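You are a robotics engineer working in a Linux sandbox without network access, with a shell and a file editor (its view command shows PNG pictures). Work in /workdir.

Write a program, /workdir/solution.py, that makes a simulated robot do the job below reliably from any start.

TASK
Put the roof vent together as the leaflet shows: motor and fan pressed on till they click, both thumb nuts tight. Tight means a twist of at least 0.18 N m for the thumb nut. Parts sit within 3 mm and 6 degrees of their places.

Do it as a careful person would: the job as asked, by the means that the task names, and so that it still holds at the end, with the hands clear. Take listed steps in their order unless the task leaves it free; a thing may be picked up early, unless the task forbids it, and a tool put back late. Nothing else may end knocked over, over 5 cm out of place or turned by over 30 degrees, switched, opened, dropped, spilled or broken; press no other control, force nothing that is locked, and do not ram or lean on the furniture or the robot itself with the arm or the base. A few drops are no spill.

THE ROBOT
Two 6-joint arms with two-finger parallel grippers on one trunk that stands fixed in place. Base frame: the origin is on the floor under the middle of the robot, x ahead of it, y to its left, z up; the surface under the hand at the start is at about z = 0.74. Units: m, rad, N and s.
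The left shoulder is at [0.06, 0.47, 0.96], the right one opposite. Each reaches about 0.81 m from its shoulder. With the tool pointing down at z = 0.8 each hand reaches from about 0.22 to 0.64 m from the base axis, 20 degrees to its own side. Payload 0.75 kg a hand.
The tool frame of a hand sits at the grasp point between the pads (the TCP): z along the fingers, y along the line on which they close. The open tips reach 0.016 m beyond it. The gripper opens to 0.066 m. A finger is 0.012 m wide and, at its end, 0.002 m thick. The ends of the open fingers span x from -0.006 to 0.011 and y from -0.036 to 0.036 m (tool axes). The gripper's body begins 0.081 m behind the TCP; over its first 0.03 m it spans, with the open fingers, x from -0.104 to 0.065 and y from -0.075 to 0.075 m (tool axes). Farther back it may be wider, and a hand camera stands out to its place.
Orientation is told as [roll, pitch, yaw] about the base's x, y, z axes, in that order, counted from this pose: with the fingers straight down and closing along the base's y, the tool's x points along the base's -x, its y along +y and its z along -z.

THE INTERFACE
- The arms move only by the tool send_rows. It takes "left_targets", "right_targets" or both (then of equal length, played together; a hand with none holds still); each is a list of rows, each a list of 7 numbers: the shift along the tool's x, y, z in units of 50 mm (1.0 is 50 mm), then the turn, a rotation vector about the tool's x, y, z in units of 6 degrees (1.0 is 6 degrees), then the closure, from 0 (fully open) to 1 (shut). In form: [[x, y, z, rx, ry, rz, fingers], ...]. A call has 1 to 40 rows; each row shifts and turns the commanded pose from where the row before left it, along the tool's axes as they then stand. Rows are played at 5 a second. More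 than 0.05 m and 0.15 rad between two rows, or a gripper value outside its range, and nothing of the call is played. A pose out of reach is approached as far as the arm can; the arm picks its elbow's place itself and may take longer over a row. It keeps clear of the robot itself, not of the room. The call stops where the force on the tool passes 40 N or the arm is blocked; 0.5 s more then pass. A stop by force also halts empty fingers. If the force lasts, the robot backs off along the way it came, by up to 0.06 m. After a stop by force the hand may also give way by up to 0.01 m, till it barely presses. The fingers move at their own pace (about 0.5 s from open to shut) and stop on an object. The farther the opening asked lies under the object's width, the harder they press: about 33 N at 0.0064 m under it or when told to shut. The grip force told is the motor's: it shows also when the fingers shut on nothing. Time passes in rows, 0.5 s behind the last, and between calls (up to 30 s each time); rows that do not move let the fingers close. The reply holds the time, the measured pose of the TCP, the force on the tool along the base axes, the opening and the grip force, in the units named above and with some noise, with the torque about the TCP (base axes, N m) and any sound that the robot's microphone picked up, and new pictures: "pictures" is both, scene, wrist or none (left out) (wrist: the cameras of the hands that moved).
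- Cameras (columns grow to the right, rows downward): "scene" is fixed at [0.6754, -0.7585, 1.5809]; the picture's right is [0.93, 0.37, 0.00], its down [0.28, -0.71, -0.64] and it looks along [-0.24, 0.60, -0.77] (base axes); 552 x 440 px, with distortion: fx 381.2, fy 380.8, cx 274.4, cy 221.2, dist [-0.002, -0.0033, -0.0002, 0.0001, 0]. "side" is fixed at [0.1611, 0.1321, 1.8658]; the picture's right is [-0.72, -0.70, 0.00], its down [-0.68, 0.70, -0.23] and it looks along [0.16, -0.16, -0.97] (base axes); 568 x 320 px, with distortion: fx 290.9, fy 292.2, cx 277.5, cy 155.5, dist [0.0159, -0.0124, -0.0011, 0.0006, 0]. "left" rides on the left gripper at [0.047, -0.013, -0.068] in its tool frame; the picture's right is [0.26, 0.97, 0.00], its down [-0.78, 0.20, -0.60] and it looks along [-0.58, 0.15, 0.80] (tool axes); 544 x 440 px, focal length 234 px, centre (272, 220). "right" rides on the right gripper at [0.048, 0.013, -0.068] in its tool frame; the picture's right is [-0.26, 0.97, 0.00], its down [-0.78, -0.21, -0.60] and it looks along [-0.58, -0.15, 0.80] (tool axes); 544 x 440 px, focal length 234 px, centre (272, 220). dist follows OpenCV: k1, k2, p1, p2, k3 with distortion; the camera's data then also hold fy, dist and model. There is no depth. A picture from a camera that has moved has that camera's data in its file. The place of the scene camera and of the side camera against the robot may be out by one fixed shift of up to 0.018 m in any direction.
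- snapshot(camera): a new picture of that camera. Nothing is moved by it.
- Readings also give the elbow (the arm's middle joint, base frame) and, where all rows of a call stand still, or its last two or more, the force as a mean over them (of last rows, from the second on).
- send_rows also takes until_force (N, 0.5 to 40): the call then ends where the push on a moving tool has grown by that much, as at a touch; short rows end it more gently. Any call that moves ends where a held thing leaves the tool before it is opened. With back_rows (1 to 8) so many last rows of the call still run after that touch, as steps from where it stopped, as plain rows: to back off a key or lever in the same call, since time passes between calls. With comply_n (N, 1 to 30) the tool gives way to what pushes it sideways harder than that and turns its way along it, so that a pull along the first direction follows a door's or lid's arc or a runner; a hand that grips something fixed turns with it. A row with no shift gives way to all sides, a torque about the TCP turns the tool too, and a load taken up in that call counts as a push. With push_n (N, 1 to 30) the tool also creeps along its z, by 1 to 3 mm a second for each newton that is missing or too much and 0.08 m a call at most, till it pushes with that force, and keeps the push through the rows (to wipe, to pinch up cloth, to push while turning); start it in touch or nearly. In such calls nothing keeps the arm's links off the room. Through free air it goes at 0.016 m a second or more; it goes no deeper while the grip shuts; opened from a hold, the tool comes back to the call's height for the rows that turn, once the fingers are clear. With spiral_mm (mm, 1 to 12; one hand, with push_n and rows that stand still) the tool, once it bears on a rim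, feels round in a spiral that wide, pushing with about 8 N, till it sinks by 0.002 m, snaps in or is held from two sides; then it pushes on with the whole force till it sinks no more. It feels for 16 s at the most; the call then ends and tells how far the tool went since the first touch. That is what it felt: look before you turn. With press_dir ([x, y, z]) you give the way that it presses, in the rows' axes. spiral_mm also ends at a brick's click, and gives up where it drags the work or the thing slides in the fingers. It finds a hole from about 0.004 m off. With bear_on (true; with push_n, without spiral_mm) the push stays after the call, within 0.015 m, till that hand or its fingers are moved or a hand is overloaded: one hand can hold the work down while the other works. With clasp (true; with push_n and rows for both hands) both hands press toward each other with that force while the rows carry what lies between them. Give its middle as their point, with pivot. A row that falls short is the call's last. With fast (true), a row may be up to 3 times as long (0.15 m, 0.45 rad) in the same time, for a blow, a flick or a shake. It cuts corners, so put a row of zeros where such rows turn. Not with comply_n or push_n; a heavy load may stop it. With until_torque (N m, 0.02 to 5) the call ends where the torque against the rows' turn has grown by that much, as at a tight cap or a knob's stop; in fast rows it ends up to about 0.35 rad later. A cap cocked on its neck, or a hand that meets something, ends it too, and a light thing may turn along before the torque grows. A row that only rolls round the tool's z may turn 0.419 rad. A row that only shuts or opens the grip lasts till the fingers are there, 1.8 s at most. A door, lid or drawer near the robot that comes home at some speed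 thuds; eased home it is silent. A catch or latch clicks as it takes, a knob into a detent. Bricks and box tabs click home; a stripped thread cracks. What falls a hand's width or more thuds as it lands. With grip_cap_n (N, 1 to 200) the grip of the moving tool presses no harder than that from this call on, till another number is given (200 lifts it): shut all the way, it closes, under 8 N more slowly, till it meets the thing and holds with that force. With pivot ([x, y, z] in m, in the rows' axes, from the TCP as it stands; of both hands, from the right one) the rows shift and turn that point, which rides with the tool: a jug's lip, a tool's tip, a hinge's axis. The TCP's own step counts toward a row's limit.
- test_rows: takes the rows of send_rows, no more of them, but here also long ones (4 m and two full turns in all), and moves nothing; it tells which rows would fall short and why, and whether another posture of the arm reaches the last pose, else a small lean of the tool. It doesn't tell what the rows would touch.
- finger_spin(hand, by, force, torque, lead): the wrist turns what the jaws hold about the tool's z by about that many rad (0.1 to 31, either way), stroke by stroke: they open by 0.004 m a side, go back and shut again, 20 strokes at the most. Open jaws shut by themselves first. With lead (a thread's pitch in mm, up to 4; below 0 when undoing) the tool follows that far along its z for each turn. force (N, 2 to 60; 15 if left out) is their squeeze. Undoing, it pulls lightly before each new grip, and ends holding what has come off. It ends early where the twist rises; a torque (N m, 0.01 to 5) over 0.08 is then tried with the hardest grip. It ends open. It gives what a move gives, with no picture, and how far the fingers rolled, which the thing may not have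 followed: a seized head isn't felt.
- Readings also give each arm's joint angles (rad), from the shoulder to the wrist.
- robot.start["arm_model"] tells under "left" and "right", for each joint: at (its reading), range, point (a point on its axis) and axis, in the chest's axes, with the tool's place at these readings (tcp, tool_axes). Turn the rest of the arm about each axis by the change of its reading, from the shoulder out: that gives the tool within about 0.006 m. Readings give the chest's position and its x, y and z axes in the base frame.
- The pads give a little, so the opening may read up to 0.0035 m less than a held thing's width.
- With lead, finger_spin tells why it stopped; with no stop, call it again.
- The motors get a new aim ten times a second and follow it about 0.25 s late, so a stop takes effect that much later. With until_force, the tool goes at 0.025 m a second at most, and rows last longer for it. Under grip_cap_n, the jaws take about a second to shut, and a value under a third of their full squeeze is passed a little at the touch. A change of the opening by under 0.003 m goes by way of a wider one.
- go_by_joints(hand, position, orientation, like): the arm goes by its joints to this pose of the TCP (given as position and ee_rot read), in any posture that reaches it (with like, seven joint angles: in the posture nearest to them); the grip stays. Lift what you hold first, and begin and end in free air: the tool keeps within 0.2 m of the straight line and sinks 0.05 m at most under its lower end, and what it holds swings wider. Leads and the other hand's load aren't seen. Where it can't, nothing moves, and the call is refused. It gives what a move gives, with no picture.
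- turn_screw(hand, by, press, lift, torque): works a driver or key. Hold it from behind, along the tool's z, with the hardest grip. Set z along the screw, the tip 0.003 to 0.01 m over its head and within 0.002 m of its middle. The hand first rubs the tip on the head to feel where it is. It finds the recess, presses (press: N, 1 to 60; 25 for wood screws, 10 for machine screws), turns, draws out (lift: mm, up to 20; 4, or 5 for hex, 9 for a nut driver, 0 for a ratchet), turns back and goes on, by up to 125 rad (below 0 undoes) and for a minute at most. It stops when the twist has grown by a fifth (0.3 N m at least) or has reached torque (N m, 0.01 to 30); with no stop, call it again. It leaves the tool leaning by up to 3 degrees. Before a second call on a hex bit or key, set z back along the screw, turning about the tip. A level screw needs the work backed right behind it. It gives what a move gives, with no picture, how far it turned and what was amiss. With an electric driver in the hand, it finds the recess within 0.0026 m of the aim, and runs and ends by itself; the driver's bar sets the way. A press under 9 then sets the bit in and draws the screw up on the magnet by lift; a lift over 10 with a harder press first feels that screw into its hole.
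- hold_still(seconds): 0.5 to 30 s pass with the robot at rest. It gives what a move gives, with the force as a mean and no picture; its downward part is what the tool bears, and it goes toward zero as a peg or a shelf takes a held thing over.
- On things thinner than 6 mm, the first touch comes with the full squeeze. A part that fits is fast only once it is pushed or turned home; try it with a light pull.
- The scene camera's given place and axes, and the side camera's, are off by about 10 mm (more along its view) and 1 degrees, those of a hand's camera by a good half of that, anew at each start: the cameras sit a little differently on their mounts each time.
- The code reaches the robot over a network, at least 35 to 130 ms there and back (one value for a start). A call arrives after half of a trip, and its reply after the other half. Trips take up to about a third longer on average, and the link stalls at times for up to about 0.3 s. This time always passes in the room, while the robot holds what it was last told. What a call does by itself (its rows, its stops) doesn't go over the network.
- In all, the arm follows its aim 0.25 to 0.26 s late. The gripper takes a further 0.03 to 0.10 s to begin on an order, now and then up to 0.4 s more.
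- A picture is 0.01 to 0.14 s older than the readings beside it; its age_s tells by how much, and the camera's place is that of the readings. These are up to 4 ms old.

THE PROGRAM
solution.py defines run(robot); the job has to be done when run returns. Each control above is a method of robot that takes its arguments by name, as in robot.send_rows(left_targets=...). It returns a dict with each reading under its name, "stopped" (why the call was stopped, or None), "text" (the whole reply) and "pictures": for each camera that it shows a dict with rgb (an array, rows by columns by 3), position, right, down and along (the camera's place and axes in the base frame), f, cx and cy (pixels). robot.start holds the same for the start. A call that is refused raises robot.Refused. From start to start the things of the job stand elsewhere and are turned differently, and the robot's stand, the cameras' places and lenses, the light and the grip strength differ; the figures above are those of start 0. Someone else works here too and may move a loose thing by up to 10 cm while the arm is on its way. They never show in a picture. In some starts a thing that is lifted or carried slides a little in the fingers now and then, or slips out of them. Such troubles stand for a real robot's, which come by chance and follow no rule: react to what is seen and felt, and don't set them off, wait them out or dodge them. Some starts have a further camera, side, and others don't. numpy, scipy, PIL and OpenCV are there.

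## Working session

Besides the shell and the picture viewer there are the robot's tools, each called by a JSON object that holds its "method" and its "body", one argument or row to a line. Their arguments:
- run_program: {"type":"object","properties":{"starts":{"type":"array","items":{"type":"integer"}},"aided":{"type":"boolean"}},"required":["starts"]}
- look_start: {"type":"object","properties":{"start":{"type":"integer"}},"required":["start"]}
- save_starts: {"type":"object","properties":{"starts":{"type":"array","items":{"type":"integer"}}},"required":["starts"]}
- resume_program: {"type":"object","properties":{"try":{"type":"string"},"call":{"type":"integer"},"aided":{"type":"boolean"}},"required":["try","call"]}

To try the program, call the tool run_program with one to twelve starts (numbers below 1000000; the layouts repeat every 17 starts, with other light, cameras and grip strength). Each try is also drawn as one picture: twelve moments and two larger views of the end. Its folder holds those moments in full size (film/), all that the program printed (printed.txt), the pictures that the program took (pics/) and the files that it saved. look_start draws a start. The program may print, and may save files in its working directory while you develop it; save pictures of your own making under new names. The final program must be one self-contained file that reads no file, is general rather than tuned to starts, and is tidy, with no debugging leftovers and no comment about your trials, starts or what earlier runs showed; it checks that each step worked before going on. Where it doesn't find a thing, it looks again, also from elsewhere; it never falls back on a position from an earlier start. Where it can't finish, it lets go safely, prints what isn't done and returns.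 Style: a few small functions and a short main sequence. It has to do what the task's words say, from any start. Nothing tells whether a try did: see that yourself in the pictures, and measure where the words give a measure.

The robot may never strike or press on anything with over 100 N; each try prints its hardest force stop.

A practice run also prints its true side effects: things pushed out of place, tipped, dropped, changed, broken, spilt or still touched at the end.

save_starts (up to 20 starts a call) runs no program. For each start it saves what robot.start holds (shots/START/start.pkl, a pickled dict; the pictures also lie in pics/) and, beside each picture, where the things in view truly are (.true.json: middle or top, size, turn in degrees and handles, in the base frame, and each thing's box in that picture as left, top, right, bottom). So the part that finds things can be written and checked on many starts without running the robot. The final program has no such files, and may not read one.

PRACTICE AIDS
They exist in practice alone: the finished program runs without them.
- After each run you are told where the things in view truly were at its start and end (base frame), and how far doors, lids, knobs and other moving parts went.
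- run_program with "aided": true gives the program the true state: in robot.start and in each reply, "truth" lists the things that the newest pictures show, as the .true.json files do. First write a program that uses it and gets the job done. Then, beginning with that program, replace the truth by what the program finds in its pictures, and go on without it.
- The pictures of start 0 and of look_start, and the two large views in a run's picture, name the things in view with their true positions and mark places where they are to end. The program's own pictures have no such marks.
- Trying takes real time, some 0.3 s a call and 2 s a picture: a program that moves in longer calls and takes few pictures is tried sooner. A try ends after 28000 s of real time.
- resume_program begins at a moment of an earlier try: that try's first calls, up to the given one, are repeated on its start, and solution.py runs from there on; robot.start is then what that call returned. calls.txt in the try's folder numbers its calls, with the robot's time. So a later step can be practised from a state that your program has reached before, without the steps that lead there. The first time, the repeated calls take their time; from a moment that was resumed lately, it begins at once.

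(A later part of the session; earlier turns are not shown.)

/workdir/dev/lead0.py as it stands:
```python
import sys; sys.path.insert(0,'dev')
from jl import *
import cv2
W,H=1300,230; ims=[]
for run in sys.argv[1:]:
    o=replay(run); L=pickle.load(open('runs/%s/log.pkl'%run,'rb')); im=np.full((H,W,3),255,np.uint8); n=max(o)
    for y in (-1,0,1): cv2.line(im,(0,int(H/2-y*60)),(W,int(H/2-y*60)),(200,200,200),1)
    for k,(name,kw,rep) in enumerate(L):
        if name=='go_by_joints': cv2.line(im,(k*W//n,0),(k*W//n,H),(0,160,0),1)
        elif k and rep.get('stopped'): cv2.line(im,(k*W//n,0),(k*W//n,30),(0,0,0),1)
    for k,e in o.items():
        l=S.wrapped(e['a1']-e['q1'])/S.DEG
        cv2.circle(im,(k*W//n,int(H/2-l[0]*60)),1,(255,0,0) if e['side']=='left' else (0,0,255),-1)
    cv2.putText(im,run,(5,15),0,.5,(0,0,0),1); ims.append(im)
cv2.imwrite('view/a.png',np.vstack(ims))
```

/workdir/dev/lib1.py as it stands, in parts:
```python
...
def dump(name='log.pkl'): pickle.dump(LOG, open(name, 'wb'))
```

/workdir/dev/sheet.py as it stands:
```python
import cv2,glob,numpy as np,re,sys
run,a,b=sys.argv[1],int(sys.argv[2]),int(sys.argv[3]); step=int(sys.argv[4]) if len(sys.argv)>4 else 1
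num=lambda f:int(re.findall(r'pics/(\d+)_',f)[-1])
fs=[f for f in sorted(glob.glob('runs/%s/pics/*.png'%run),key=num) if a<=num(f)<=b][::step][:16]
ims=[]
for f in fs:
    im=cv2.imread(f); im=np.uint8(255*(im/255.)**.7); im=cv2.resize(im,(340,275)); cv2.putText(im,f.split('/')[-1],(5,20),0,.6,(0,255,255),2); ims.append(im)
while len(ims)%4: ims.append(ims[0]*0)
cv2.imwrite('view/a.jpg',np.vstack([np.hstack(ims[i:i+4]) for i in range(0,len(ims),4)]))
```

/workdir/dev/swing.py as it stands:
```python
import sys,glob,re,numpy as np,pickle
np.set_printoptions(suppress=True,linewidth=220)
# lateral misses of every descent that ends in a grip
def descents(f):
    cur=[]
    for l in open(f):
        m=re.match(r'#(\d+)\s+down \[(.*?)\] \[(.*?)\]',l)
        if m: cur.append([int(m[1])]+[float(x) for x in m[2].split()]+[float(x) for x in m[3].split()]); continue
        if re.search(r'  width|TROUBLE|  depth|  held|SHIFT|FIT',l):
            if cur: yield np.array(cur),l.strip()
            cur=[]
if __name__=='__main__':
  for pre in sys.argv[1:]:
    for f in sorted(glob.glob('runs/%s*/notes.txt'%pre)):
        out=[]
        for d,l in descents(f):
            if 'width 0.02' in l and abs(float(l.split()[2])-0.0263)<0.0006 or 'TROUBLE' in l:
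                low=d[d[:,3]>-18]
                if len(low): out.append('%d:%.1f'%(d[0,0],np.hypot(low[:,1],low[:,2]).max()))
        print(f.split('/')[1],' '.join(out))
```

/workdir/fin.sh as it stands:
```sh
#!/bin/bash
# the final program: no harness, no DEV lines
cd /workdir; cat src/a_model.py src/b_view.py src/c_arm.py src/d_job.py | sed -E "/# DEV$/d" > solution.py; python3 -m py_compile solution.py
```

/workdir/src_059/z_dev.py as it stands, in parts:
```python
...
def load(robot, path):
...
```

{"method": "resume_program", "body": {
  "try": "060_start275",
  "call": 961,
  "aided": true
}}

```text
start 275: the program ran to its end; ended at 1880 s after 592 calls; force stops 0; side effects: none; picture: runs/061_start275/film.png
truly, at the start (base frame, m): vent base middle [0.452, -0.05, 0.794], turned -89.0 degrees; fly screen middle [0.529, 0.163, 0.749], turned -9.0 degrees; vent dome middle [0.527, -0.394, 0.765], turned -170.0 degrees; spacer middle [0.319, -0.26, 0.76], turned -171.0 degrees; spacer middle [0.301, 0.023, 0.76], turned 159.0 degrees; fan motor middle [0.342, 0.153, 0.76], turned 167.0 degrees; fan middle [0.357, 0.299, 0.753], turned -111.0 degrees; thumb nut middle [0.298, -0.128, 0.747], turned -164.0 degrees; thumb nut middle [0.55, -0.198, 0.747], turned -124.0 degrees
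truly, at the end (base frame, m): vent base middle [0.352, 0.003, 0.794], turned -95.0 degrees; fly screen middle [0.352, 0.003, 0.758], turned 28.0 degrees; vent dome middle [0.352, 0.002, 0.845], turned 86.0 degrees; spacer middle [0.358, 0.085, 0.81], turned 128.0 degrees; fan motor middle [0.352, 0.003, 0.788], turned -161.0 degrees; fan middle [0.35, 0.002, 0.81], turned -138.0 degrees; thumb nut middle [0.358, 0.085, 0.842], turned -152.0 degrees; thumb nut middle [0.345, -0.078, 0.842], turned -121.0 degrees
left []
```

```bash
cd /workdir; python3 dev/swing.py 061; grep -E "stroke|TROUBLE|go_by" runs/061_start275/notes.txt | cut -c1-200; python3 - <<'E'
import pickle,numpy as np,os
A=pickle.load(open('runs/060_start275/log.pkl','rb'))[:962]; B=pickle.load(open('runs/061_start275/log.pkl','rb'))[1:]
os.makedirs('runs/zz',exist_ok=True); pickle.dump(A+B,open('runs/zz/log.pkl','wb'))
E
python3 dev/lead0.py 060_start275 zz; rm -r runs/zz
```

```text
061_start275 4:0.8 38:1.1 73:1.3 108:0.9 141:2.3 174:1.3 207:1.2 260:1.7 298:0.7 333:1.7 400:1.1 466:0.8 550:0.7
#61   stroke 0.0 0.079 99.2 [([0.361, 0.087, 0.848], -127.0, 0, 0.841), ([0.345, -0.077, 0.847], -6.0, 0, 0.839)] [([0.353, 0.005, 0.794], -95.0, 0, 0.74)]
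#95   stroke 0.0 0.086 98.4 [([0.362, 0.086, 0.848], -127.0, 0, 0.841), ([0.345, -0.078, 0.846], 40.0, 0, 0.838)] [([0.353, 0.004, 0.794], -96.0, 0, 0.74)]
#129   stroke 0.0 0.085 97.5 [([0.363, 0.085, 0.848], -128.0, 0, 0.841), ([0.344, -0.078, 0.845], 83.0, 0, 0.837)] [([0.353, 0.003, 0.794], -96.0, 0, 0.74)]
#162   stroke 0.0 0.084 96.6 [([0.362, 0.084, 0.848], -128.0, 0, 0.841), ([0.344, -0.079, 0.844], 129.0, 0, 0.837)] [([0.353, 0.003, 0.794], -96.0, 0, 0.74)]
#195   stroke 0.0 0.083 95.7 [([0.361, 0.084, 0.848], -127.0, 0, 0.841), ([0.344, -0.079, 0.843], 172.0, 0, 0.836)] [([0.353, 0.002, 0.794], -96.0, 0, 0.74)]
#248   stroke 0.29 0.082 94.9 [([0.361, 0.083, 0.848], -128.0, 0, 0.841), ([0.344, -0.08, 0.842], -120.0, 0, 0.835)] [([0.353, 0.002, 0.794], -96.0, 0, 0.74)]
#282   stroke 0.27 0.082 94.9 [([0.361, 0.083, 0.848], -127.0, 0, 0.841), ([0.344, -0.08, 0.842], -122.0, 0, 0.835)] [([0.353, 0.002, 0.794], -96.0, 0, 0.74)]
#354   stroke 0.0 0.094 99.2 [([0.361, 0.083, 0.847], -36.0, 0, 0.839), ([0.343, -0.08, 0.842], -122.0, 0, 0.835)] [([0.352, 0.002, 0.794], -96.0, 0, 0.74)]
#388   stroke 0.0 0.096 98.4 [([0.36, 0.084, 0.846], 8.0, 0, 0.838), ([0.344, -0.079, 0.842], -122.0, 0, 0.835)] [([0.352, 0.003, 0.794], -95.0, 0, 0.74)]
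#421   stroke 0.0 0.091 97.5 [([0.359, 0.085, 0.845], 54.0, 0, 0.837), ([0.344, -0.079, 0.842], -121.0, 0, 0.835)] [([0.352, 0.003, 0.794], -95.0, 0, 0.74)]
#454   stroke 0.0 0.093 96.6 [([0.359, 0.085, 0.844], 98.0, 0, 0.837), ([0.344, -0.079, 0.842], -121.0, 0, 0.835)] [([0.352, 0.003, 0.794], -95.0, 0, 0.74)]
#488   stroke 0.0 0.091 95.7 [([0.359, 0.085, 0.843], 144.0, 0, 0.836), ([0.345, -0.078, 0.842], -121.0, 0, 0.835)] [([0.352, 0.003, 0.794], -95.0, 0, 0.74)]
#538   stroke 0.27 0.089 94.9 [([0.359, 0.086, 0.842], -149.0, 0, 0.835), ([0.345, -0.078, 0.842], -121.0, 0, 0.835)] [([0.352, 0.004, 0.794], -95.0, 0, 0.74)]
#574   stroke 0.31 0.089 94.9 [([0.358, 0.085, 0.842], -152.0, 0, 0.835), ([0.345, -0.078, 0.842], -121.0, 0, 0.835)] [([0.352, 0.003, 0.794], -95.0, 0, 0.74)]
```

View /workdir/view/a.png

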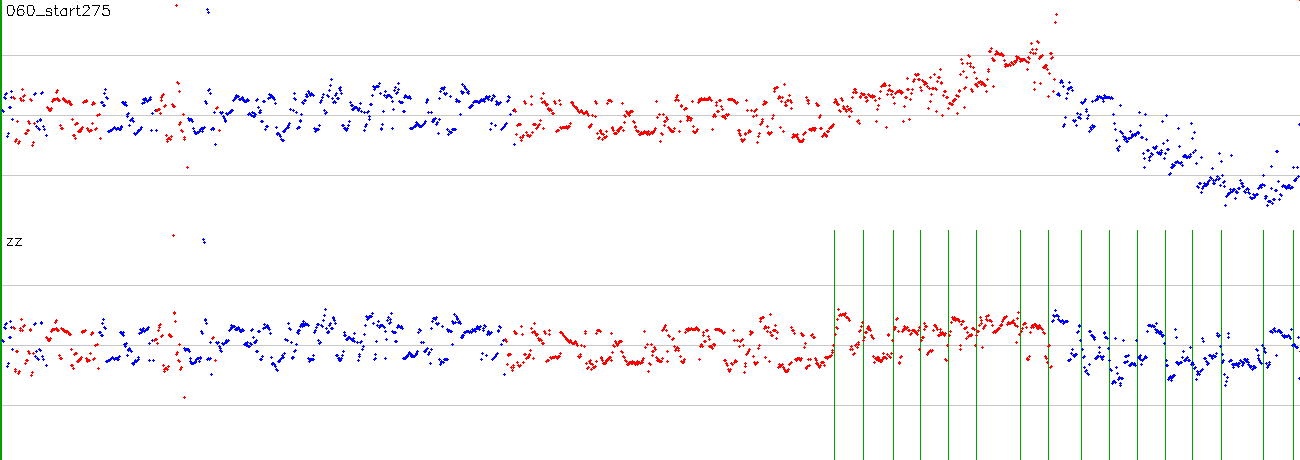

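```bash
cd /workdir; ./fin.sh; awk 'length>120' solution.py; diff solution.py final_059.py; cp solution.py final_062.py; cp -r src src_062; grep -nE "open\(|pickle|truth|note\(" solution.py | grep -v "self.note\|def note"
```

```text
711,713c711,713
<         lead, sense = wrapped(self.aimed_joints() - hand.joints), np.sign(step) * (abs(step) > SLACK[0])
<         slack = sense * np.clip(SLACK[1] - sense * lead, 0, 1.5 * DEG)
<         self.play([self.aim_at(hand.joints + lead + slack + step)])
---
>         lead = wrapped(self.aimed_joints() - hand.joints)
>         lead = np.where((abs(step) > SLACK[0]) & (lead * np.sign(step) < SLACK[1]), SLACK[1] * np.sign(step), lead)
>         self.play([self.aim_at(hand.joints + step + lead)])
736,737c736,737
<         """Turns the hand about the line through the middle of its pads; the aim is no longer exact after that."""
<         count, self.adrift = int(abs(angle) / rate) + 1, True
---
>         """Turns the hand about the line through the middle of its pads."""
>         count = int(abs(angle) / rate) + 1
1145c1145
<                 with contextlib.suppress(Trouble, self.robot.Refused):
---
>                 with contextlib.suppress(Trouble):
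1152c1152
<             with contextlib.suppress(Trouble, self.robot.Refused):
---
>             with contextlib.suppress(Trouble):
```

{"method": "run_program", "body": {
  "starts": [294,295,296,297,298,299,300,301,302,303,304,309]
}}

```text
start 294: the program ran to its end; ended at 1946 s after 1670 calls; force stops 0; side effects: none; picture: runs/062_start294/film.png
truly, at the start (base frame, m): vent base middle [0.519, -0.019, 0.794], turned -165.0 degrees; fly screen middle [0.438, 0.193, 0.749], turned -88.0 degrees; vent dome middle [0.457, -0.359, 0.765], turned 1.0 degrees; spacer middle [0.296, 0.159, 0.76], turned 115.0 degrees; spacer middle [0.287, -0.288, 0.76], turned -175.0 degrees; fan motor middle [0.337, 0.033, 0.76], turned 142.0 degrees; fan middle [0.384, 0.355, 0.753], turned 59.0 degrees; thumb nut middle [0.356, -0.093, 0.747], turned -136.0 degrees; thumb nut middle [0.315, -0.147, 0.747], turned -150.0 degrees
truly, at the end (base frame, m): vent base middle [0.333, -0.007, 0.794], turned -122.0 degrees; fly screen middle [0.334, -0.007, 0.758], turned -46.0 degrees; vent dome middle [0.333, -0.007, 0.845], turned 59.0 degrees; spacer middle [0.29, -0.077, 0.81], turned -161.0 degrees; fan motor middle [0.333, -0.007, 0.788], turned 119.0 degrees; fan middle [0.335, -0.007, 0.81], turned 13.0 degrees; thumb nut middle [0.29, -0.077, 0.842], turned 167.0 degrees; thumb nut middle [0.376, 0.063, 0.842], turned 168.0 degrees
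The vent is put together.

start 295: the program ran to its end; ended at 1902 s after 1544 calls; force stops 0; side effects: none; picture: runs/062_start295/film.png
truly, at the start (base frame, m): vent base middle [0.475, 0.1, 0.794], turned -90.0 degrees; fly screen middle [0.489, 0.329, 0.749], turned -62.0 degrees; vent dome middle [0.484, -0.282, 0.765], turned -175.0 degrees; spacer middle [0.541, -0.047, 0.76], turned 18.0 degrees; spacer middle [0.584, -0.063, 0.76], turned -126.0 degrees; fan motor middle [0.287, 0.388, 0.76], turned 124.0 degrees; fan middle [0.486, 0.519, 0.753], turned 36.0 degrees; thumb nut middle [0.298, 0.067, 0.747], turned -110.0 degrees; thumb nut middle [0.347, 0.082, 0.747], turned -179.0 degrees
truly, at the end (base frame, m): vent base middle [0.365, 0.006, 0.794], turned -89.0 degrees; fly screen middle [0.365, 0.006, 0.758], turned -55.0 degrees; vent dome middle [0.365, 0.007, 0.845], turned -90.0 degrees; spacer middle [0.365, 0.089, 0.81], turned 69.0 degrees; spacer middle [0.366, -0.076, 0.81], turned -83.0 degrees; fan motor middle [0.365, 0.006, 0.788], turned 102.0 degrees; fan middle [0.367, 0.005, 0.81], turned -27.0 degrees; thumb nut middle [0.366, -0.076, 0.842], turned -153.0 degrees; thumb nut middle [0.364, 0.088, 0.842], turned 109.0 degrees
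The vent is put together.

start 296: the program ran to its end; ended at 1956 s after 1705 calls; force stops 0; side effects: none; picture: runs/062_start296/film.png
truly, at the start (base frame, m): vent base middle [0.412, -0.005, 0.794], turned 93.0 degrees; fly screen middle [0.458, 0.279, 0.749], turned -171.0 degrees; vent dome middle [0.425, -0.25, 0.765], turned 97.0 degrees; spacer middle [0.552, 0.025, 0.76], turned 143.0 degrees; spacer middle [0.28, 0.043, 0.76], turned -25.0 degrees; fan motor middle [0.325, 0.177, 0.76], turned -152.0 degrees; fan middle [0.303, 0.366, 0.753], turned 143.0 degrees; thumb nut middle [0.318, -0.408, 0.747], turned -33.0 degrees; thumb nut middle [0.224, -0.214, 0.747], turned 95.0 degrees; leaflet middle [0.738, -0.022, 0.873], turned -96.0 degrees
truly, at the end (base frame, m): vent base middle [0.354, 0.0, 0.794], turned 82.0 degrees; fly screen middle [0.355, 0.0, 0.758], turned 164.0 degrees; vent dome middle [0.354, 0.0, 0.845], turned 82.0 degrees; spacer middle [0.343, -0.081, 0.81], turned 147.0 degrees; spacer middle [0.366, 0.081, 0.81], turned -54.0 degrees; fan motor middle [0.354, 0.0, 0.788], turned 133.0 degrees; fan middle [0.354, 0.002, 0.81], turned 104.0 degrees; thumb nut middle [0.343, -0.081, 0.842], turned -28.0 degrees; thumb nut middle [0.366, 0.081, 0.842], turned -175.0 degrees
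The vent is put together.

start 297: the program ran to its end; ended at 2235 s after 1868 calls; force stops 0; side effects: none; picture: runs/062_start297/film.png
truly, at the start (base frame, m): vent base middle [0.549, -0.025, 0.794], turned 174.0 degrees; fly screen middle [0.599, 0.168, 0.749], turned -102.0 degrees; vent dome middle [0.495, -0.468, 0.765], turned -79.0 degrees; spacer middle [0.318, 0.081, 0.76], turned -71.0 degrees; spacer middle [0.297, 0.138, 0.76], turned 93.0 degrees; fan motor middle [0.372, 0.13, 0.76], turned 157.0 degrees; fan middle [0.418, 0.247, 0.753], turned 30.0 degrees; thumb nut middle [0.428, -0.176, 0.747], turned 36.0 degrees; thumb nut middle [0.44, -0.299, 0.747], turned 62.0 degrees
truly, at the end (base frame, m): vent base middle [0.33, -0.017, 0.794], turned 108.0 degrees; fly screen middle [0.33, -0.018, 0.758], turned 165.0 degrees; vent dome middle [0.329, -0.017, 0.845], turned -73.0 degrees; spacer middle [0.304, 0.061, 0.81], turned -77.0 degrees; spacer middle [0.355, -0.096, 0.81], turned 67.0 degrees; fan motor middle [0.33, -0.017, 0.788], turned -174.0 degrees; fan middle [0.331, -0.017, 0.81], turned 0.0 degrees; thumb nut middle [0.304, 0.061, 0.842], turned 30.0 degrees; thumb nut middle [0.355, -0.095, 0.842], turned 92.0 degrees
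The vent is put together.

start 298: the program ran to its end; ended at 1884 s after 1555 calls; force stops 0; side effects: none; picture: runs/062_start298/film.png
truly, at the start (base frame, m): vent base middle [0.471, 0.001, 0.794], turned -115.0 degrees; fly screen middle [0.557, 0.252, 0.749], turned 93.0 degrees; vent dome middle [0.556, -0.353, 0.765], turned -29.0 degrees; spacer middle [0.435, -0.17, 0.76], turned -90.0 degrees; spacer middle [0.308, -0.049, 0.76], turned -176.0 degrees; fan motor middle [0.284, 0.007, 0.76], turned 159.0 degrees; fan middle [0.4, 0.253, 0.753], turned 20.0 degrees; thumb nut middle [0.33, -0.312, 0.747], turned -55.0 degrees; thumb nut middle [0.364, -0.251, 0.747], turned -175.0 degrees
truly, at the end (base frame, m): vent base middle [0.355, -0.014, 0.794], turned -89.0 degrees; fly screen middle [0.355, -0.015, 0.758], turned 12.0 degrees; vent dome middle [0.356, -0.013, 0.845], turned 91.0 degrees; spacer middle [0.354, 0.068, 0.81], turned -53.0 degrees; spacer middle [0.355, -0.096, 0.81], turned -101.0 degrees; fan motor middle [0.355, -0.014, 0.788], turned 129.0 degrees; fan middle [0.356, -0.015, 0.81], turned -8.0 degrees; thumb nut middle [0.356, -0.096, 0.842], turned -48.0 degrees; thumb nut middle [0.354, 0.068, 0.842], turned -164.0 degrees
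The vent is put together.

start 299: the program ran to its end; ended at 2070 s after 1751 calls; force stops 0; side effects: none; picture: runs/062_start299/film.png
truly, at the start (base frame, m): vent base middle [0.442, -0.016, 0.794], turned 174.0 degrees; fly screen middle [0.617, 0.282, 0.749], turned -95.0 degrees; vent dome middle [0.392, -0.39, 0.765], turned 10.0 degrees; spacer middle [0.418, -0.228, 0.76], turned 50.0 degrees; spacer middle [0.275, 0.052, 0.76], turned 173.0 degrees; fan motor middle [0.446, 0.19, 0.76], turned 143.0 degrees; fan middle [0.351, 0.319, 0.753], turned -138.0 degrees; thumb nut middle [0.328, -0.228, 0.747], turned -179.0 degrees; thumb nut middle [0.283, -0.15, 0.747], turned -28.0 degrees; leaflet middle [0.746, -0.08, 0.873], turned -71.0 degrees
truly, at the end (base frame, m): vent base middle [0.316, -0.023, 0.794], turned 111.0 degrees; fly screen middle [0.316, -0.023, 0.758], turned -159.0 degrees; vent dome middle [0.317, -0.024, 0.845], turned 112.0 degrees; spacer middle [0.346, -0.1, 0.81], turned 121.0 degrees; spacer middle [0.286, 0.053, 0.81], turned -177.0 degrees; fan motor middle [0.316, -0.023, 0.788], turned 65.0 degrees; fan middle [0.314, -0.023, 0.81], turned -180.0 degrees; thumb nut middle [0.346, -0.099, 0.842], turned -131.0 degrees; thumb nut middle [0.286, 0.053, 0.842], turned -80.0 degrees
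The vent is put together.

start 300: the program ran to its end; ended at 2231 s after 1929 calls; force stops 0; side effects: none; picture: runs/062_start300/film.png
truly, at the start (base frame, m): vent base middle [0.575, 0.073, 0.794], turned 12.0 degrees; fly screen middle [0.657, 0.318, 0.749], turned 57.0 degrees; vent dome middle [0.562, -0.258, 0.765], turned 112.0 degrees; spacer middle [0.304, -0.288, 0.76], turned 74.0 degrees; spacer middle [0.375, -0.047, 0.76], turned 119.0 degrees; fan motor middle [0.387, 0.039, 0.76], turned 59.0 degrees; fan middle [0.375, 0.263, 0.753], turned -97.0 degrees; thumb nut middle [0.421, -0.493, 0.747], turned -23.0 degrees; thumb nut middle [0.44, -0.082, 0.747], turned 142.0 degrees
truly, at the end (base frame, m): vent base middle [0.335, 0.016, 0.794], turned 60.0 degrees; fly screen middle [0.336, 0.016, 0.758], turned 44.0 degrees; vent dome middle [0.335, 0.017, 0.845], turned -120.0 degrees; spacer middle [0.294, -0.055, 0.81], turned 99.0 degrees; spacer middle [0.376, 0.088, 0.81], turned 157.0 degrees; fan motor middle [0.335, 0.016, 0.788], turned 41.0 degrees; fan middle [0.334, 0.015, 0.81], turned -121.0 degrees; thumb nut middle [0.294, -0.055, 0.842], turned 14.0 degrees; thumb nut middle [0.376, 0.088, 0.842], turned 165.0 degrees
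The vent is put together.

start 301: the program ran to its end; ended at 2164 s after 1811 calls; force stops 0; side effects: none; picture: runs/062_start301/film.png
truly, at the start (base frame, m): vent base middle [0.517, 0.182, 0.794], turned -177.0 degrees; fly screen middle [0.611, 0.392, 0.749], turned -90.0 degrees; vent dome middle [0.537, -0.091, 0.765], turned -167.0 degrees; spacer middle [0.376, 0.106, 0.76], turned -18.0 degrees; spacer middle [0.358, -0.268, 0.76], turned -129.0 degrees; fan motor middle [0.489, 0.365, 0.76], turned -39.0 degrees; fan middle [0.369, 0.368, 0.753], turned -93.0 degrees; thumb nut middle [0.312, 0.044, 0.747], turned -90.0 degrees; thumb nut middle [0.326, -0.027, 0.747], turned -94.0 degrees
truly, at the end (base frame, m): vent base middle [0.335, 0.006, 0.794], turned -109.0 degrees; fly screen middle [0.336, 0.005, 0.758], turned -126.0 degrees; vent dome middle [0.335, 0.005, 0.845], turned -109.0 degrees; spacer middle [0.308, -0.072, 0.81], turned -104.0 degrees; fan motor middle [0.335, 0.006, 0.788], turned -84.0 degrees; fan middle [0.334, 0.004, 0.81], turned -135.0 degrees; thumb nut middle [0.362, 0.083, 0.842], turned 179.0 degrees; thumb nut middle [0.308, -0.072, 0.842], turned -60.0 degrees
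Trouble with the nut: the nut is not where it was
The vent is put together.

start 302: the program ran to its end; ended at 2012 s after 1751 calls; force stops 0; side effects: none; picture: runs/062_start302/film.png
truly, at the start (base frame, m): vent base middle [0.528, -0.044, 0.794], turned -176.0 degrees; fly screen middle [0.552, 0.225, 0.749], turned -89.0 degrees; vent dome middle [0.553, -0.355, 0.765], turned 135.0 degrees; spacer middle [0.279, -0.114, 0.76], turned -105.0 degrees; spacer middle [0.383, 0.08, 0.76], turned 27.0 degrees; fan motor middle [0.304, 0.125, 0.76], turned 53.0 degrees; fan middle [0.366, 0.292, 0.753], turned 59.0 degrees; thumb nut middle [0.299, -0.252, 0.747], turned -123.0 degrees; thumb nut middle [0.382, 0.025, 0.747], turned -91.0 degrees
truly, at the end (base frame, m): vent base middle [0.343, 0.005, 0.794], turned -106.0 degrees; fly screen middle [0.344, 0.005, 0.758], turned -76.0 degrees; vent dome middle [0.343, 0.004, 0.845], turned 74.0 degrees; spacer middle [0.32, -0.074, 0.81], turned -107.0 degrees; spacer middle [0.367, 0.083, 0.81], turned -19.0 degrees; fan motor middle [0.343, 0.005, 0.788], turned 110.0 degrees; fan middle [0.345, 0.006, 0.81], turned 32.0 degrees; thumb nut middle [0.32, -0.073, 0.842], turned -134.0 degrees; thumb nut middle [0.367, 0.084, 0.842], turned -9.0 degrees
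Trouble with the dome: stopped in row 1 (right hand): the held thing left the tool; the commanded pose is now the measured one
The vent is put together.

start 303: the program ran to its end; ended at 2096 s after 1725 calls; force stops 0; side effects: none; picture: runs/062_start303/film.png
truly, at the start (base frame, m): vent base middle [0.474, 0.048, 0.794], turned -93.0 degrees; fly screen middle [0.484, 0.297, 0.749], turned -110.0 degrees; vent dome middle [0.465, -0.242, 0.765], turned -80.0 degrees; spacer middle [0.405, 0.196, 0.76], turned -86.0 degrees; spacer middle [0.316, -0.26, 0.76], turned 153.0 degrees; fan motor middle [0.291, -0.101, 0.76], turned 55.0 degrees; fan middle [0.361, 0.457, 0.753], turned 22.0 degrees; thumb nut middle [0.225, 0.1, 0.747], turned 134.0 degrees; thumb nut middle [0.333, -0.01, 0.747], turned 80.0 degrees
truly, at the end (base frame, m): vent base middle [0.357, 0.007, 0.794], turned -94.0 degrees; fly screen middle [0.357, 0.007, 0.758], turned -164.0 degrees; vent dome middle [0.358, 0.007, 0.845], turned -93.0 degrees; spacer middle [0.363, 0.088, 0.81], turned -133.0 degrees; spacer middle [0.352, -0.075, 0.81], turned -166.0 degrees; fan motor middle [0.357, 0.007, 0.788], turned 37.0 degrees; fan middle [0.359, 0.006, 0.81], turned -36.0 degrees; thumb nut middle [0.352, -0.075, 0.842], turned 79.0 degrees; thumb nut middle [0.363, 0.088, 0.842], turned 57.0 degrees
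Trouble with the nut: the nut is not where it was
The vent is put together.

start 304: the program ran to its end; ended at 1906 s after 1541 calls; force stops 0; side effects: none; picture: runs/062_start304/film.png
truly, at the start (base frame, m): vent base middle [0.438, -0.012, 0.794], turned 79.0 degrees; fly screen middle [0.564, 0.31, 0.749], turned 163.0 degrees; vent dome middle [0.465, -0.31, 0.765], turned -177.0 degrees; spacer middle [0.437, 0.141, 0.76], turned -160.0 degrees; spacer middle [0.286, -0.067, 0.76], turned -109.0 degrees; fan motor middle [0.376, 0.18, 0.76], turned 35.0 degrees; fan middle [0.326, 0.343, 0.753], turned -165.0 degrees; thumb nut middle [0.274, -0.13, 0.747], turned -147.0 degrees; thumb nut middle [0.315, -0.347, 0.747], turned 131.0 degrees
truly, at the end (base frame, m): vent base middle [0.359, -0.001, 0.794], turned 90.0 degrees; fly screen middle [0.359, -0.001, 0.758], turned -158.0 degrees; vent dome middle [0.359, -0.002, 0.845], turned -90.0 degrees; spacer middle [0.359, 0.08, 0.81], turned 163.0 degrees; spacer middle [0.358, -0.083, 0.81], turned -100.0 degrees; fan motor middle [0.359, -0.001, 0.788], turned 23.0 degrees; fan middle [0.357, -0.001, 0.81], turned 165.0 degrees; thumb nut middle [0.359, 0.081, 0.842], turned -139.0 degrees; thumb nut middle [0.359, -0.083, 0.842], turned 147.0 degrees
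Trouble with the dome: stopped in row 1 (right hand): the held thing left the tool; the commanded pose is now the measured one
The vent is put together.

start 309: the program ran to its end; ended at 1882 s after 1526 calls; force stops 0; side effects: none; picture: runs/062_start309/film.png
truly, at the start (base frame, m): vent base middle [0.452, -0.05, 0.794], turned -89.0 degrees; fly screen middle [0.529, 0.163, 0.749], turned -9.0 degrees; vent dome middle [0.526, -0.394, 0.765], turned -170.0 degrees; spacer middle [0.319, -0.26, 0.76], turned -171.0 degrees; spacer middle [0.301, 0.022, 0.76], turned 159.0 degrees; fan motor middle [0.342, 0.152, 0.76], turned 167.0 degrees; fan middle [0.357, 0.299, 0.753], turned -111.0 degrees; thumb nut middle [0.298, -0.128, 0.747], turned -164.0 degrees; thumb nut middle [0.55, -0.198, 0.747], turned -124.0 degrees
truly, at the end (base frame, m): vent base middle [0.365, 0.008, 0.794], turned -88.0 degrees; fly screen middle [0.366, 0.008, 0.758], turned -48.0 degrees; vent dome middle [0.365, 0.009, 0.845], turned -89.0 degrees; spacer middle [0.368, -0.074, 0.81], turned -129.0 degrees; spacer middle [0.362, 0.089, 0.81], turned 154.0 degrees; fan motor middle [0.365, 0.008, 0.788], turned -158.0 degrees; fan middle [0.364, 0.007, 0.81], turned -138.0 degrees; thumb nut middle [0.362, 0.09, 0.842], turned -122.0 degrees; thumb nut middle [0.368, -0.074, 0.842], turned -116.0 degrees
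The vent is put together.
```

View /workdir/runs/062_start302/film.png

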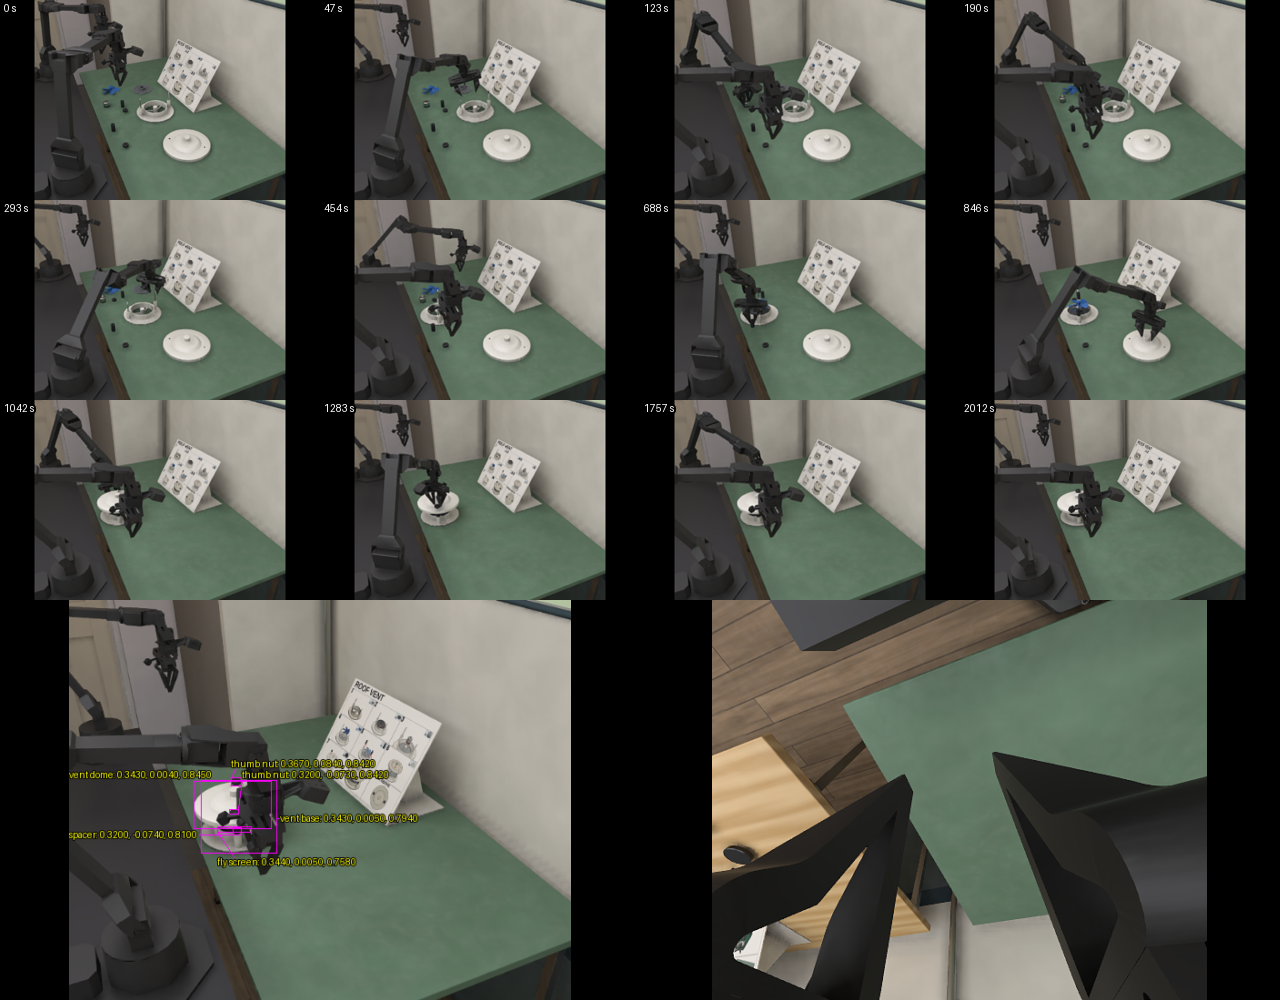

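{"method": "run_program", "body": {
  "starts": [305,306,307,308,310,322,324,327]
}}

```text
start 305: the program ran to its end; ended at 1952 s after 1653 calls; force stops 0; side effects: none; picture: runs/063_start305/film.png
truly, at the start (base frame, m): vent base middle [0.518, -0.03, 0.794], turned -94.0 degrees; fly screen middle [0.52, 0.2, 0.749], turned -46.0 degrees; vent dome middle [0.661, -0.312, 0.765], turned 154.0 degrees; spacer middle [0.365, -0.032, 0.76], turned -107.0 degrees; spacer middle [0.346, -0.229, 0.76], turned -173.0 degrees; fan motor middle [0.322, 0.015, 0.76], turned 174.0 degrees; fan middle [0.552, 0.426, 0.753], turned -154.0 degrees; thumb nut middle [0.366, -0.122, 0.747], turned 157.0 degrees; thumb nut middle [0.401, -0.182, 0.747], turned -79.0 degrees
truly, at the end (base frame, m): vent base middle [0.36, 0.002, 0.794], turned -94.0 degrees; fly screen middle [0.361, 0.002, 0.758], turned -17.0 degrees; vent dome middle [0.361, 0.003, 0.845], turned -94.0 degrees; spacer middle [0.355, -0.079, 0.81], turned -82.0 degrees; spacer middle [0.365, 0.084, 0.81], turned -106.0 degrees; fan motor middle [0.36, 0.002, 0.788], turned -155.0 degrees; fan middle [0.359, 0.003, 0.81], turned 150.0 degrees; thumb nut middle [0.365, 0.084, 0.842], turned -130.0 degrees; thumb nut middle [0.355, -0.08, 0.842], turned -67.0 degrees
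The vent is put together.

start 306: the program ran to its end; ended at 1886 s after 1527 calls; force stops 0; side effects: none; picture: runs/063_start306/film.png
truly, at the start (base frame, m): vent base middle [0.505, 0.007, 0.794], turned -100.0 degrees; fly screen middle [0.498, 0.261, 0.749], turned 87.0 degrees; vent dome middle [0.492, -0.404, 0.765], turned -122.0 degrees; spacer middle [0.354, -0.146, 0.76], turned -21.0 degrees; spacer middle [0.302, -0.414, 0.76], turned -37.0 degrees; fan motor middle [0.372, 0.171, 0.76], turned -45.0 degrees; fan middle [0.343, 0.301, 0.753], turned 92.0 degrees; thumb nut middle [0.313, 0.023, 0.747], turned -31.0 degrees; thumb nut middle [0.299, -0.16, 0.747], turned 30.0 degrees
truly, at the end (base frame, m): vent base middle [0.339, -0.007, 0.794], turned -80.0 degrees; fly screen middle [0.339, -0.008, 0.758], turned 142.0 degrees; vent dome middle [0.338, -0.007, 0.845], turned -81.0 degrees; spacer middle [0.352, -0.088, 0.81], turned 29.0 degrees; fan motor middle [0.339, -0.007, 0.788], turned -32.0 degrees; fan middle [0.339, -0.006, 0.81], turned 63.0 degrees; thumb nut middle [0.325, 0.074, 0.842], turned -111.0 degrees; thumb nut middle [0.352, -0.088, 0.842], turned 13.0 degrees
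The vent is put together.

start 307: the program ran to its end; ended at 2070 s after 1715 calls; force stops 0; side effects: none; picture: runs/063_start307/film.png
truly, at the start (base frame, m): vent base middle [0.535, -0.027, 0.794], turned -95.0 degrees; fly screen middle [0.44, 0.182, 0.749], turned -76.0 degrees; vent dome middle [0.665, -0.328, 0.765], turned -177.0 degrees; spacer middle [0.367, 0.083, 0.76], turned 94.0 degrees; spacer middle [0.388, -0.025, 0.76], turned 114.0 degrees; fan motor middle [0.305, -0.019, 0.76], turned 104.0 degrees; fan middle [0.584, 0.406, 0.753], turned -134.0 degrees; thumb nut middle [0.44, -0.219, 0.747], turned 55.0 degrees; thumb nut middle [0.373, -0.461, 0.747], turned -139.0 degrees
truly, at the end (base frame, m): vent base middle [0.355, -0.015, 0.794], turned -84.0 degrees; fly screen middle [0.355, -0.016, 0.758], turned -114.0 degrees; vent dome middle [0.355, -0.015, 0.845], turned -84.0 degrees; spacer middle [0.347, 0.066, 0.81], turned 90.0 degrees; spacer middle [0.363, -0.097, 0.81], turned 141.0 degrees; fan motor middle [0.355, -0.015, 0.788], turned 129.0 degrees; fan middle [0.353, -0.015, 0.81], turned 171.0 degrees; thumb nut middle [0.347, 0.066, 0.842], turned 55.0 degrees; thumb nut middle [0.363, -0.097, 0.842], turned -102.0 degrees
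The vent is put together.

start 308: the program ran to its end; ended at 2121 s after 1787 calls; force stops 0; side effects: none; picture: runs/063_start308/film.png
truly, at the start (base frame, m): vent base middle [0.474, 0.087, 0.794], turned 84.0 degrees; fly screen middle [0.496, 0.324, 0.749], turned -87.0 degrees; vent dome middle [0.544, -0.27, 0.765], turned 6.0 degrees; spacer middle [0.635, -0.077, 0.76], turned 35.0 degrees; spacer middle [0.339, -0.252, 0.76], turned -79.0 degrees; fan motor middle [0.273, 0.093, 0.76], turned -155.0 degrees; fan middle [0.345, 0.409, 0.753], turned -160.0 degrees; thumb nut middle [0.508, -0.069, 0.747], turned 5.0 degrees; thumb nut middle [0.343, -0.09, 0.747], turned 164.0 degrees
truly, at the end (base frame, m): vent base middle [0.356, 0.003, 0.794], turned 89.0 degrees; fly screen middle [0.357, 0.002, 0.758], turned -65.0 degrees; vent dome middle [0.356, 0.004, 0.845], turned 89.0 degrees; spacer middle [0.358, 0.084, 0.81], turned 97.0 degrees; fan motor middle [0.356, 0.003, 0.788], turned -146.0 degrees; fan middle [0.354, 0.004, 0.81], turned 152.0 degrees; thumb nut middle [0.358, 0.085, 0.842], turned -60.0 degrees; thumb nut middle [0.354, -0.079, 0.842], turned -164.0 degrees
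The vent is put together.

start 310: the program ran to its end; ended at 1925 s after 1704 calls; force stops 0; side effects: none; picture: runs/063_start310/film.png
truly, at the start (base frame, m): vent base middle [0.522, 0.021, 0.794], turned -100.0 degrees; fly screen middle [0.602, 0.275, 0.749], turned -89.0 degrees; vent dome middle [0.681, -0.276, 0.765], turned 119.0 degrees; spacer middle [0.296, 0.023, 0.76], turned 12.0 degrees; spacer middle [0.333, -0.313, 0.76], turned 131.0 degrees; fan motor middle [0.406, 0.359, 0.76], turned 27.0 degrees; fan middle [0.596, 0.424, 0.753], turned 104.0 degrees; thumb nut middle [0.371, -0.027, 0.747], turned -44.0 degrees; thumb nut middle [0.341, -0.211, 0.747], turned 66.0 degrees
truly, at the end (base frame, m): vent base middle [0.345, 0.008, 0.794], turned -106.0 degrees; fly screen middle [0.346, 0.008, 0.758], turned -175.0 degrees; vent dome middle [0.345, 0.007, 0.845], turned 74.0 degrees; spacer middle [0.368, 0.087, 0.81], turned 36.0 degrees; spacer middle [0.323, -0.071, 0.81], turned 157.0 degrees; fan motor middle [0.345, 0.008, 0.788], turned -18.0 degrees; fan middle [0.346, 0.009, 0.81], turned 49.0 degrees; thumb nut middle [0.367, 0.087, 0.842], turned -91.0 degrees; thumb nut middle [0.323, -0.071, 0.842], turned 66.0 degrees
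Trouble with the motor: the motor is not where it was
The vent is put together.

start 322: the program ran to its end; ended at 2059 s after 1664 calls; force stops 0; side effects: none; picture: runs/063_start322/film.png
truly, at the start (base frame, m): vent base middle [0.518, -0.03, 0.794], turned -94.0 degrees; fly screen middle [0.52, 0.2, 0.749], turned -46.0 degrees; vent dome middle [0.661, -0.312, 0.765], turned 154.0 degrees; spacer middle [0.365, -0.032, 0.76], turned -107.0 degrees; spacer middle [0.346, -0.229, 0.76], turned -173.0 degrees; fan motor middle [0.322, 0.015, 0.76], turned 174.0 degrees; fan middle [0.552, 0.426, 0.753], turned -154.0 degrees; thumb nut middle [0.366, -0.122, 0.747], turned 157.0 degrees; thumb nut middle [0.401, -0.182, 0.747], turned -79.0 degrees
truly, at the end (base frame, m): vent base middle [0.364, -0.003, 0.794], turned -92.0 degrees; fly screen middle [0.364, -0.003, 0.758], turned -15.0 degrees; vent dome middle [0.364, -0.002, 0.845], turned -92.0 degrees; spacer middle [0.36, -0.085, 0.81], turned -83.0 degrees; spacer middle [0.367, 0.079, 0.81], turned -109.0 degrees; fan motor middle [0.364, -0.003, 0.788], turned -156.0 degrees; fan middle [0.362, -0.003, 0.81], turned 150.0 degrees; thumb nut middle [0.367, 0.079, 0.842], turned -159.0 degrees; thumb nut middle [0.36, -0.085, 0.842], turned -66.0 degrees
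The vent is put together.

start 324: the program ran to its end; ended at 1973 s after 1685 calls; force stops 0; side effects: none; picture: runs/063_start324/film.png
truly, at the start (base frame, m): vent base middle [0.535, -0.027, 0.794], turned -95.0 degrees; fly screen middle [0.44, 0.182, 0.749], turned -76.0 degrees; vent dome middle [0.665, -0.328, 0.765], turned -177.0 degrees; spacer middle [0.367, 0.083, 0.76], turned 94.0 degrees; spacer middle [0.388, -0.025, 0.76], turned 114.0 degrees; fan motor middle [0.305, -0.019, 0.76], turned 104.0 degrees; fan middle [0.584, 0.406, 0.753], turned -134.0 degrees; thumb nut middle [0.44, -0.219, 0.747], turned 55.0 degrees; thumb nut middle [0.373, -0.461, 0.747], turned -139.0 degrees
truly, at the end (base frame, m): vent base middle [0.359, -0.009, 0.794], turned -89.0 degrees; fly screen middle [0.359, -0.009, 0.758], turned -53.0 degrees; vent dome middle [0.358, -0.009, 0.845], turned -90.0 degrees; spacer middle [0.358, 0.073, 0.81], turned 76.0 degrees; spacer middle [0.36, -0.092, 0.81], turned 141.0 degrees; fan motor middle [0.359, -0.009, 0.788], turned 128.0 degrees; fan middle [0.357, -0.009, 0.81], turned 171.0 degrees; thumb nut middle [0.358, 0.073, 0.842], turned 74.0 degrees; thumb nut middle [0.36, -0.091, 0.842], turned -102.0 degrees
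The vent is put together.

start 327: the program ran to its end; ended at 1918 s after 1615 calls; force stops 0; side effects: none; picture: runs/063_start327/film.png
truly, at the start (base frame, m): vent base middle [0.522, 0.021, 0.794], turned -100.0 degrees; fly screen middle [0.602, 0.275, 0.749], turned -89.0 degrees; vent dome middle [0.681, -0.276, 0.765], turned 119.0 degrees; spacer middle [0.296, 0.023, 0.76], turned 12.0 degrees; spacer middle [0.333, -0.314, 0.76], turned 131.0 degrees; fan motor middle [0.406, 0.358, 0.76], turned 27.0 degrees; fan middle [0.596, 0.424, 0.753], turned 104.0 degrees; thumb nut middle [0.371, -0.027, 0.747], turned -44.0 degrees; thumb nut middle [0.341, -0.211, 0.747], turned 66.0 degrees
truly, at the end (base frame, m): vent base middle [0.351, -0.012, 0.794], turned -93.0 degrees; fly screen middle [0.352, -0.012, 0.758], turned -56.0 degrees; vent dome middle [0.352, -0.012, 0.845], turned 87.0 degrees; fan motor middle [0.351, -0.012, 0.788], turned -2.0 degrees; fan middle [0.353, -0.012, 0.81], turned 20.0 degrees; thumb nut middle [0.355, 0.069, 0.842], turned -59.0 degrees; thumb nut middle [0.347, -0.094, 0.842], turned 76.0 degrees
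Trouble with the fan: the fan is not where it was
The vent is put together.
```

```bash
cd /workdir; cmp solution.py final_062.py && cmp solution.py runs/063_start327/solution.py && echo "tested file"; python3 - <<'E'
import glob,re,json,cv2,numpy as np
num=lambda f:int(re.findall(r'pics/(\d+)_',f)[-1])
ims=[]
for run in ('063_start327','062_start294','062_start301','063_start306','063_start308'):
    fs=sorted(glob.glob('runs/%s/pics/*.png'%run),key=num)
    blue=[]
    for f in fs:
        d=json.load(open(f[:-3]+'json')); p=d.get('position') or d.get('camera',{}).get('position')
        im=cv2.imread(f).astype(int); b=((im[...,0]>1.5*im[...,2]+10)&(im[...,0]>1.15*im[...,1])).mean()
        if b>0.004 and abs(p[1])<0.14 and p[2]>0.96: blue.append(f)
    f=blue[-1]; im=cv2.imread(f); im=np.uint8(255*(im/255.)**.7); im=cv2.resize(im,(450,364)); cv2.putText(im,run[4:]+' '+f.split('/')[-1],(5,20),0,.6,(0,255,255),2); ims.append(im)
ims.append(ims[0]*0); cv2.imwrite('view/a.jpg',np.vstack([np.hstack(ims[:3]),np.hstack(ims[3:])]))
E
cat runs/06[23]_*/printed.txt | sort | uniq -c
```

```text
tested file
     20 The vent is put together.
      2 Trouble with the dome: stopped in row 1 (right hand): the held thing left the tool; the commanded pose is now the measured one
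      1 Trouble with the fan: the fan is not where it was
      1 Trouble with the motor: the motor is not where it was
      2 Trouble with the nut: the nut is not where it was
```

View /workdir/view/a.jpg

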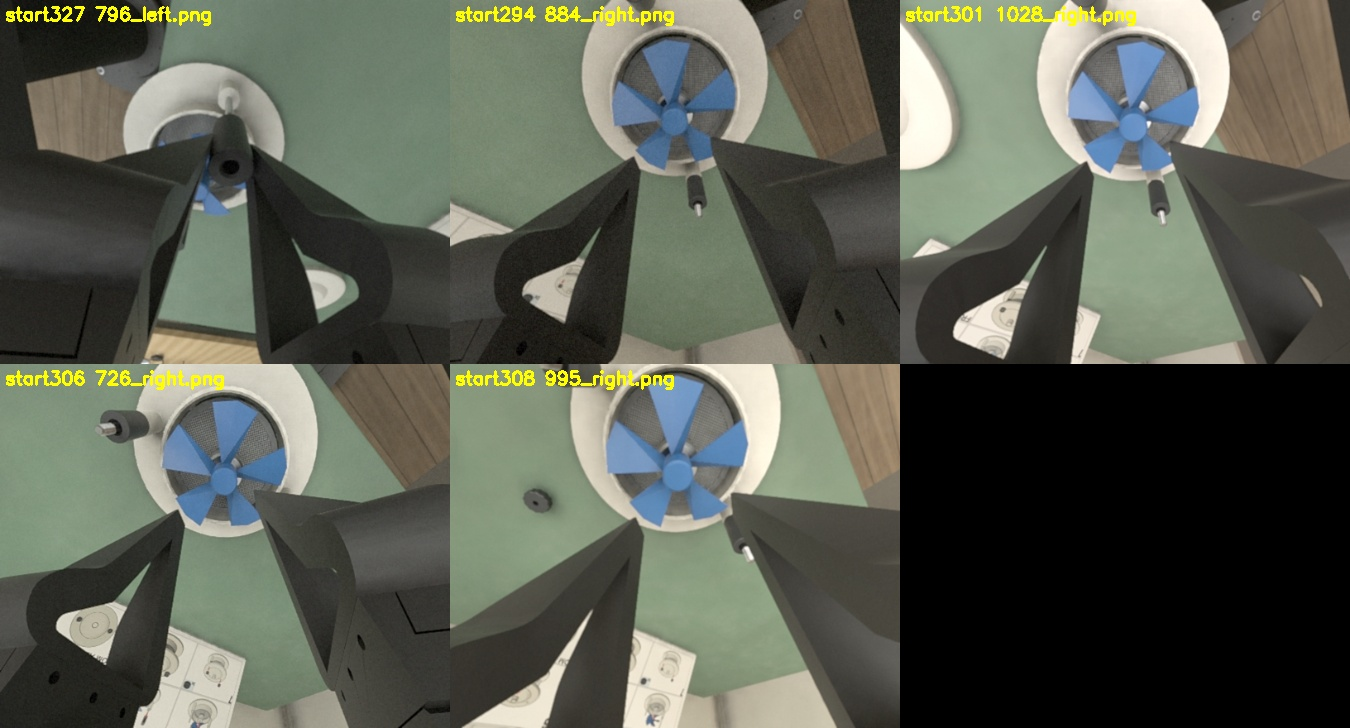

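```bash
cd /workdir; python3 dev/sheet.py 063_start327 796 920
```

```text
(no output)
```

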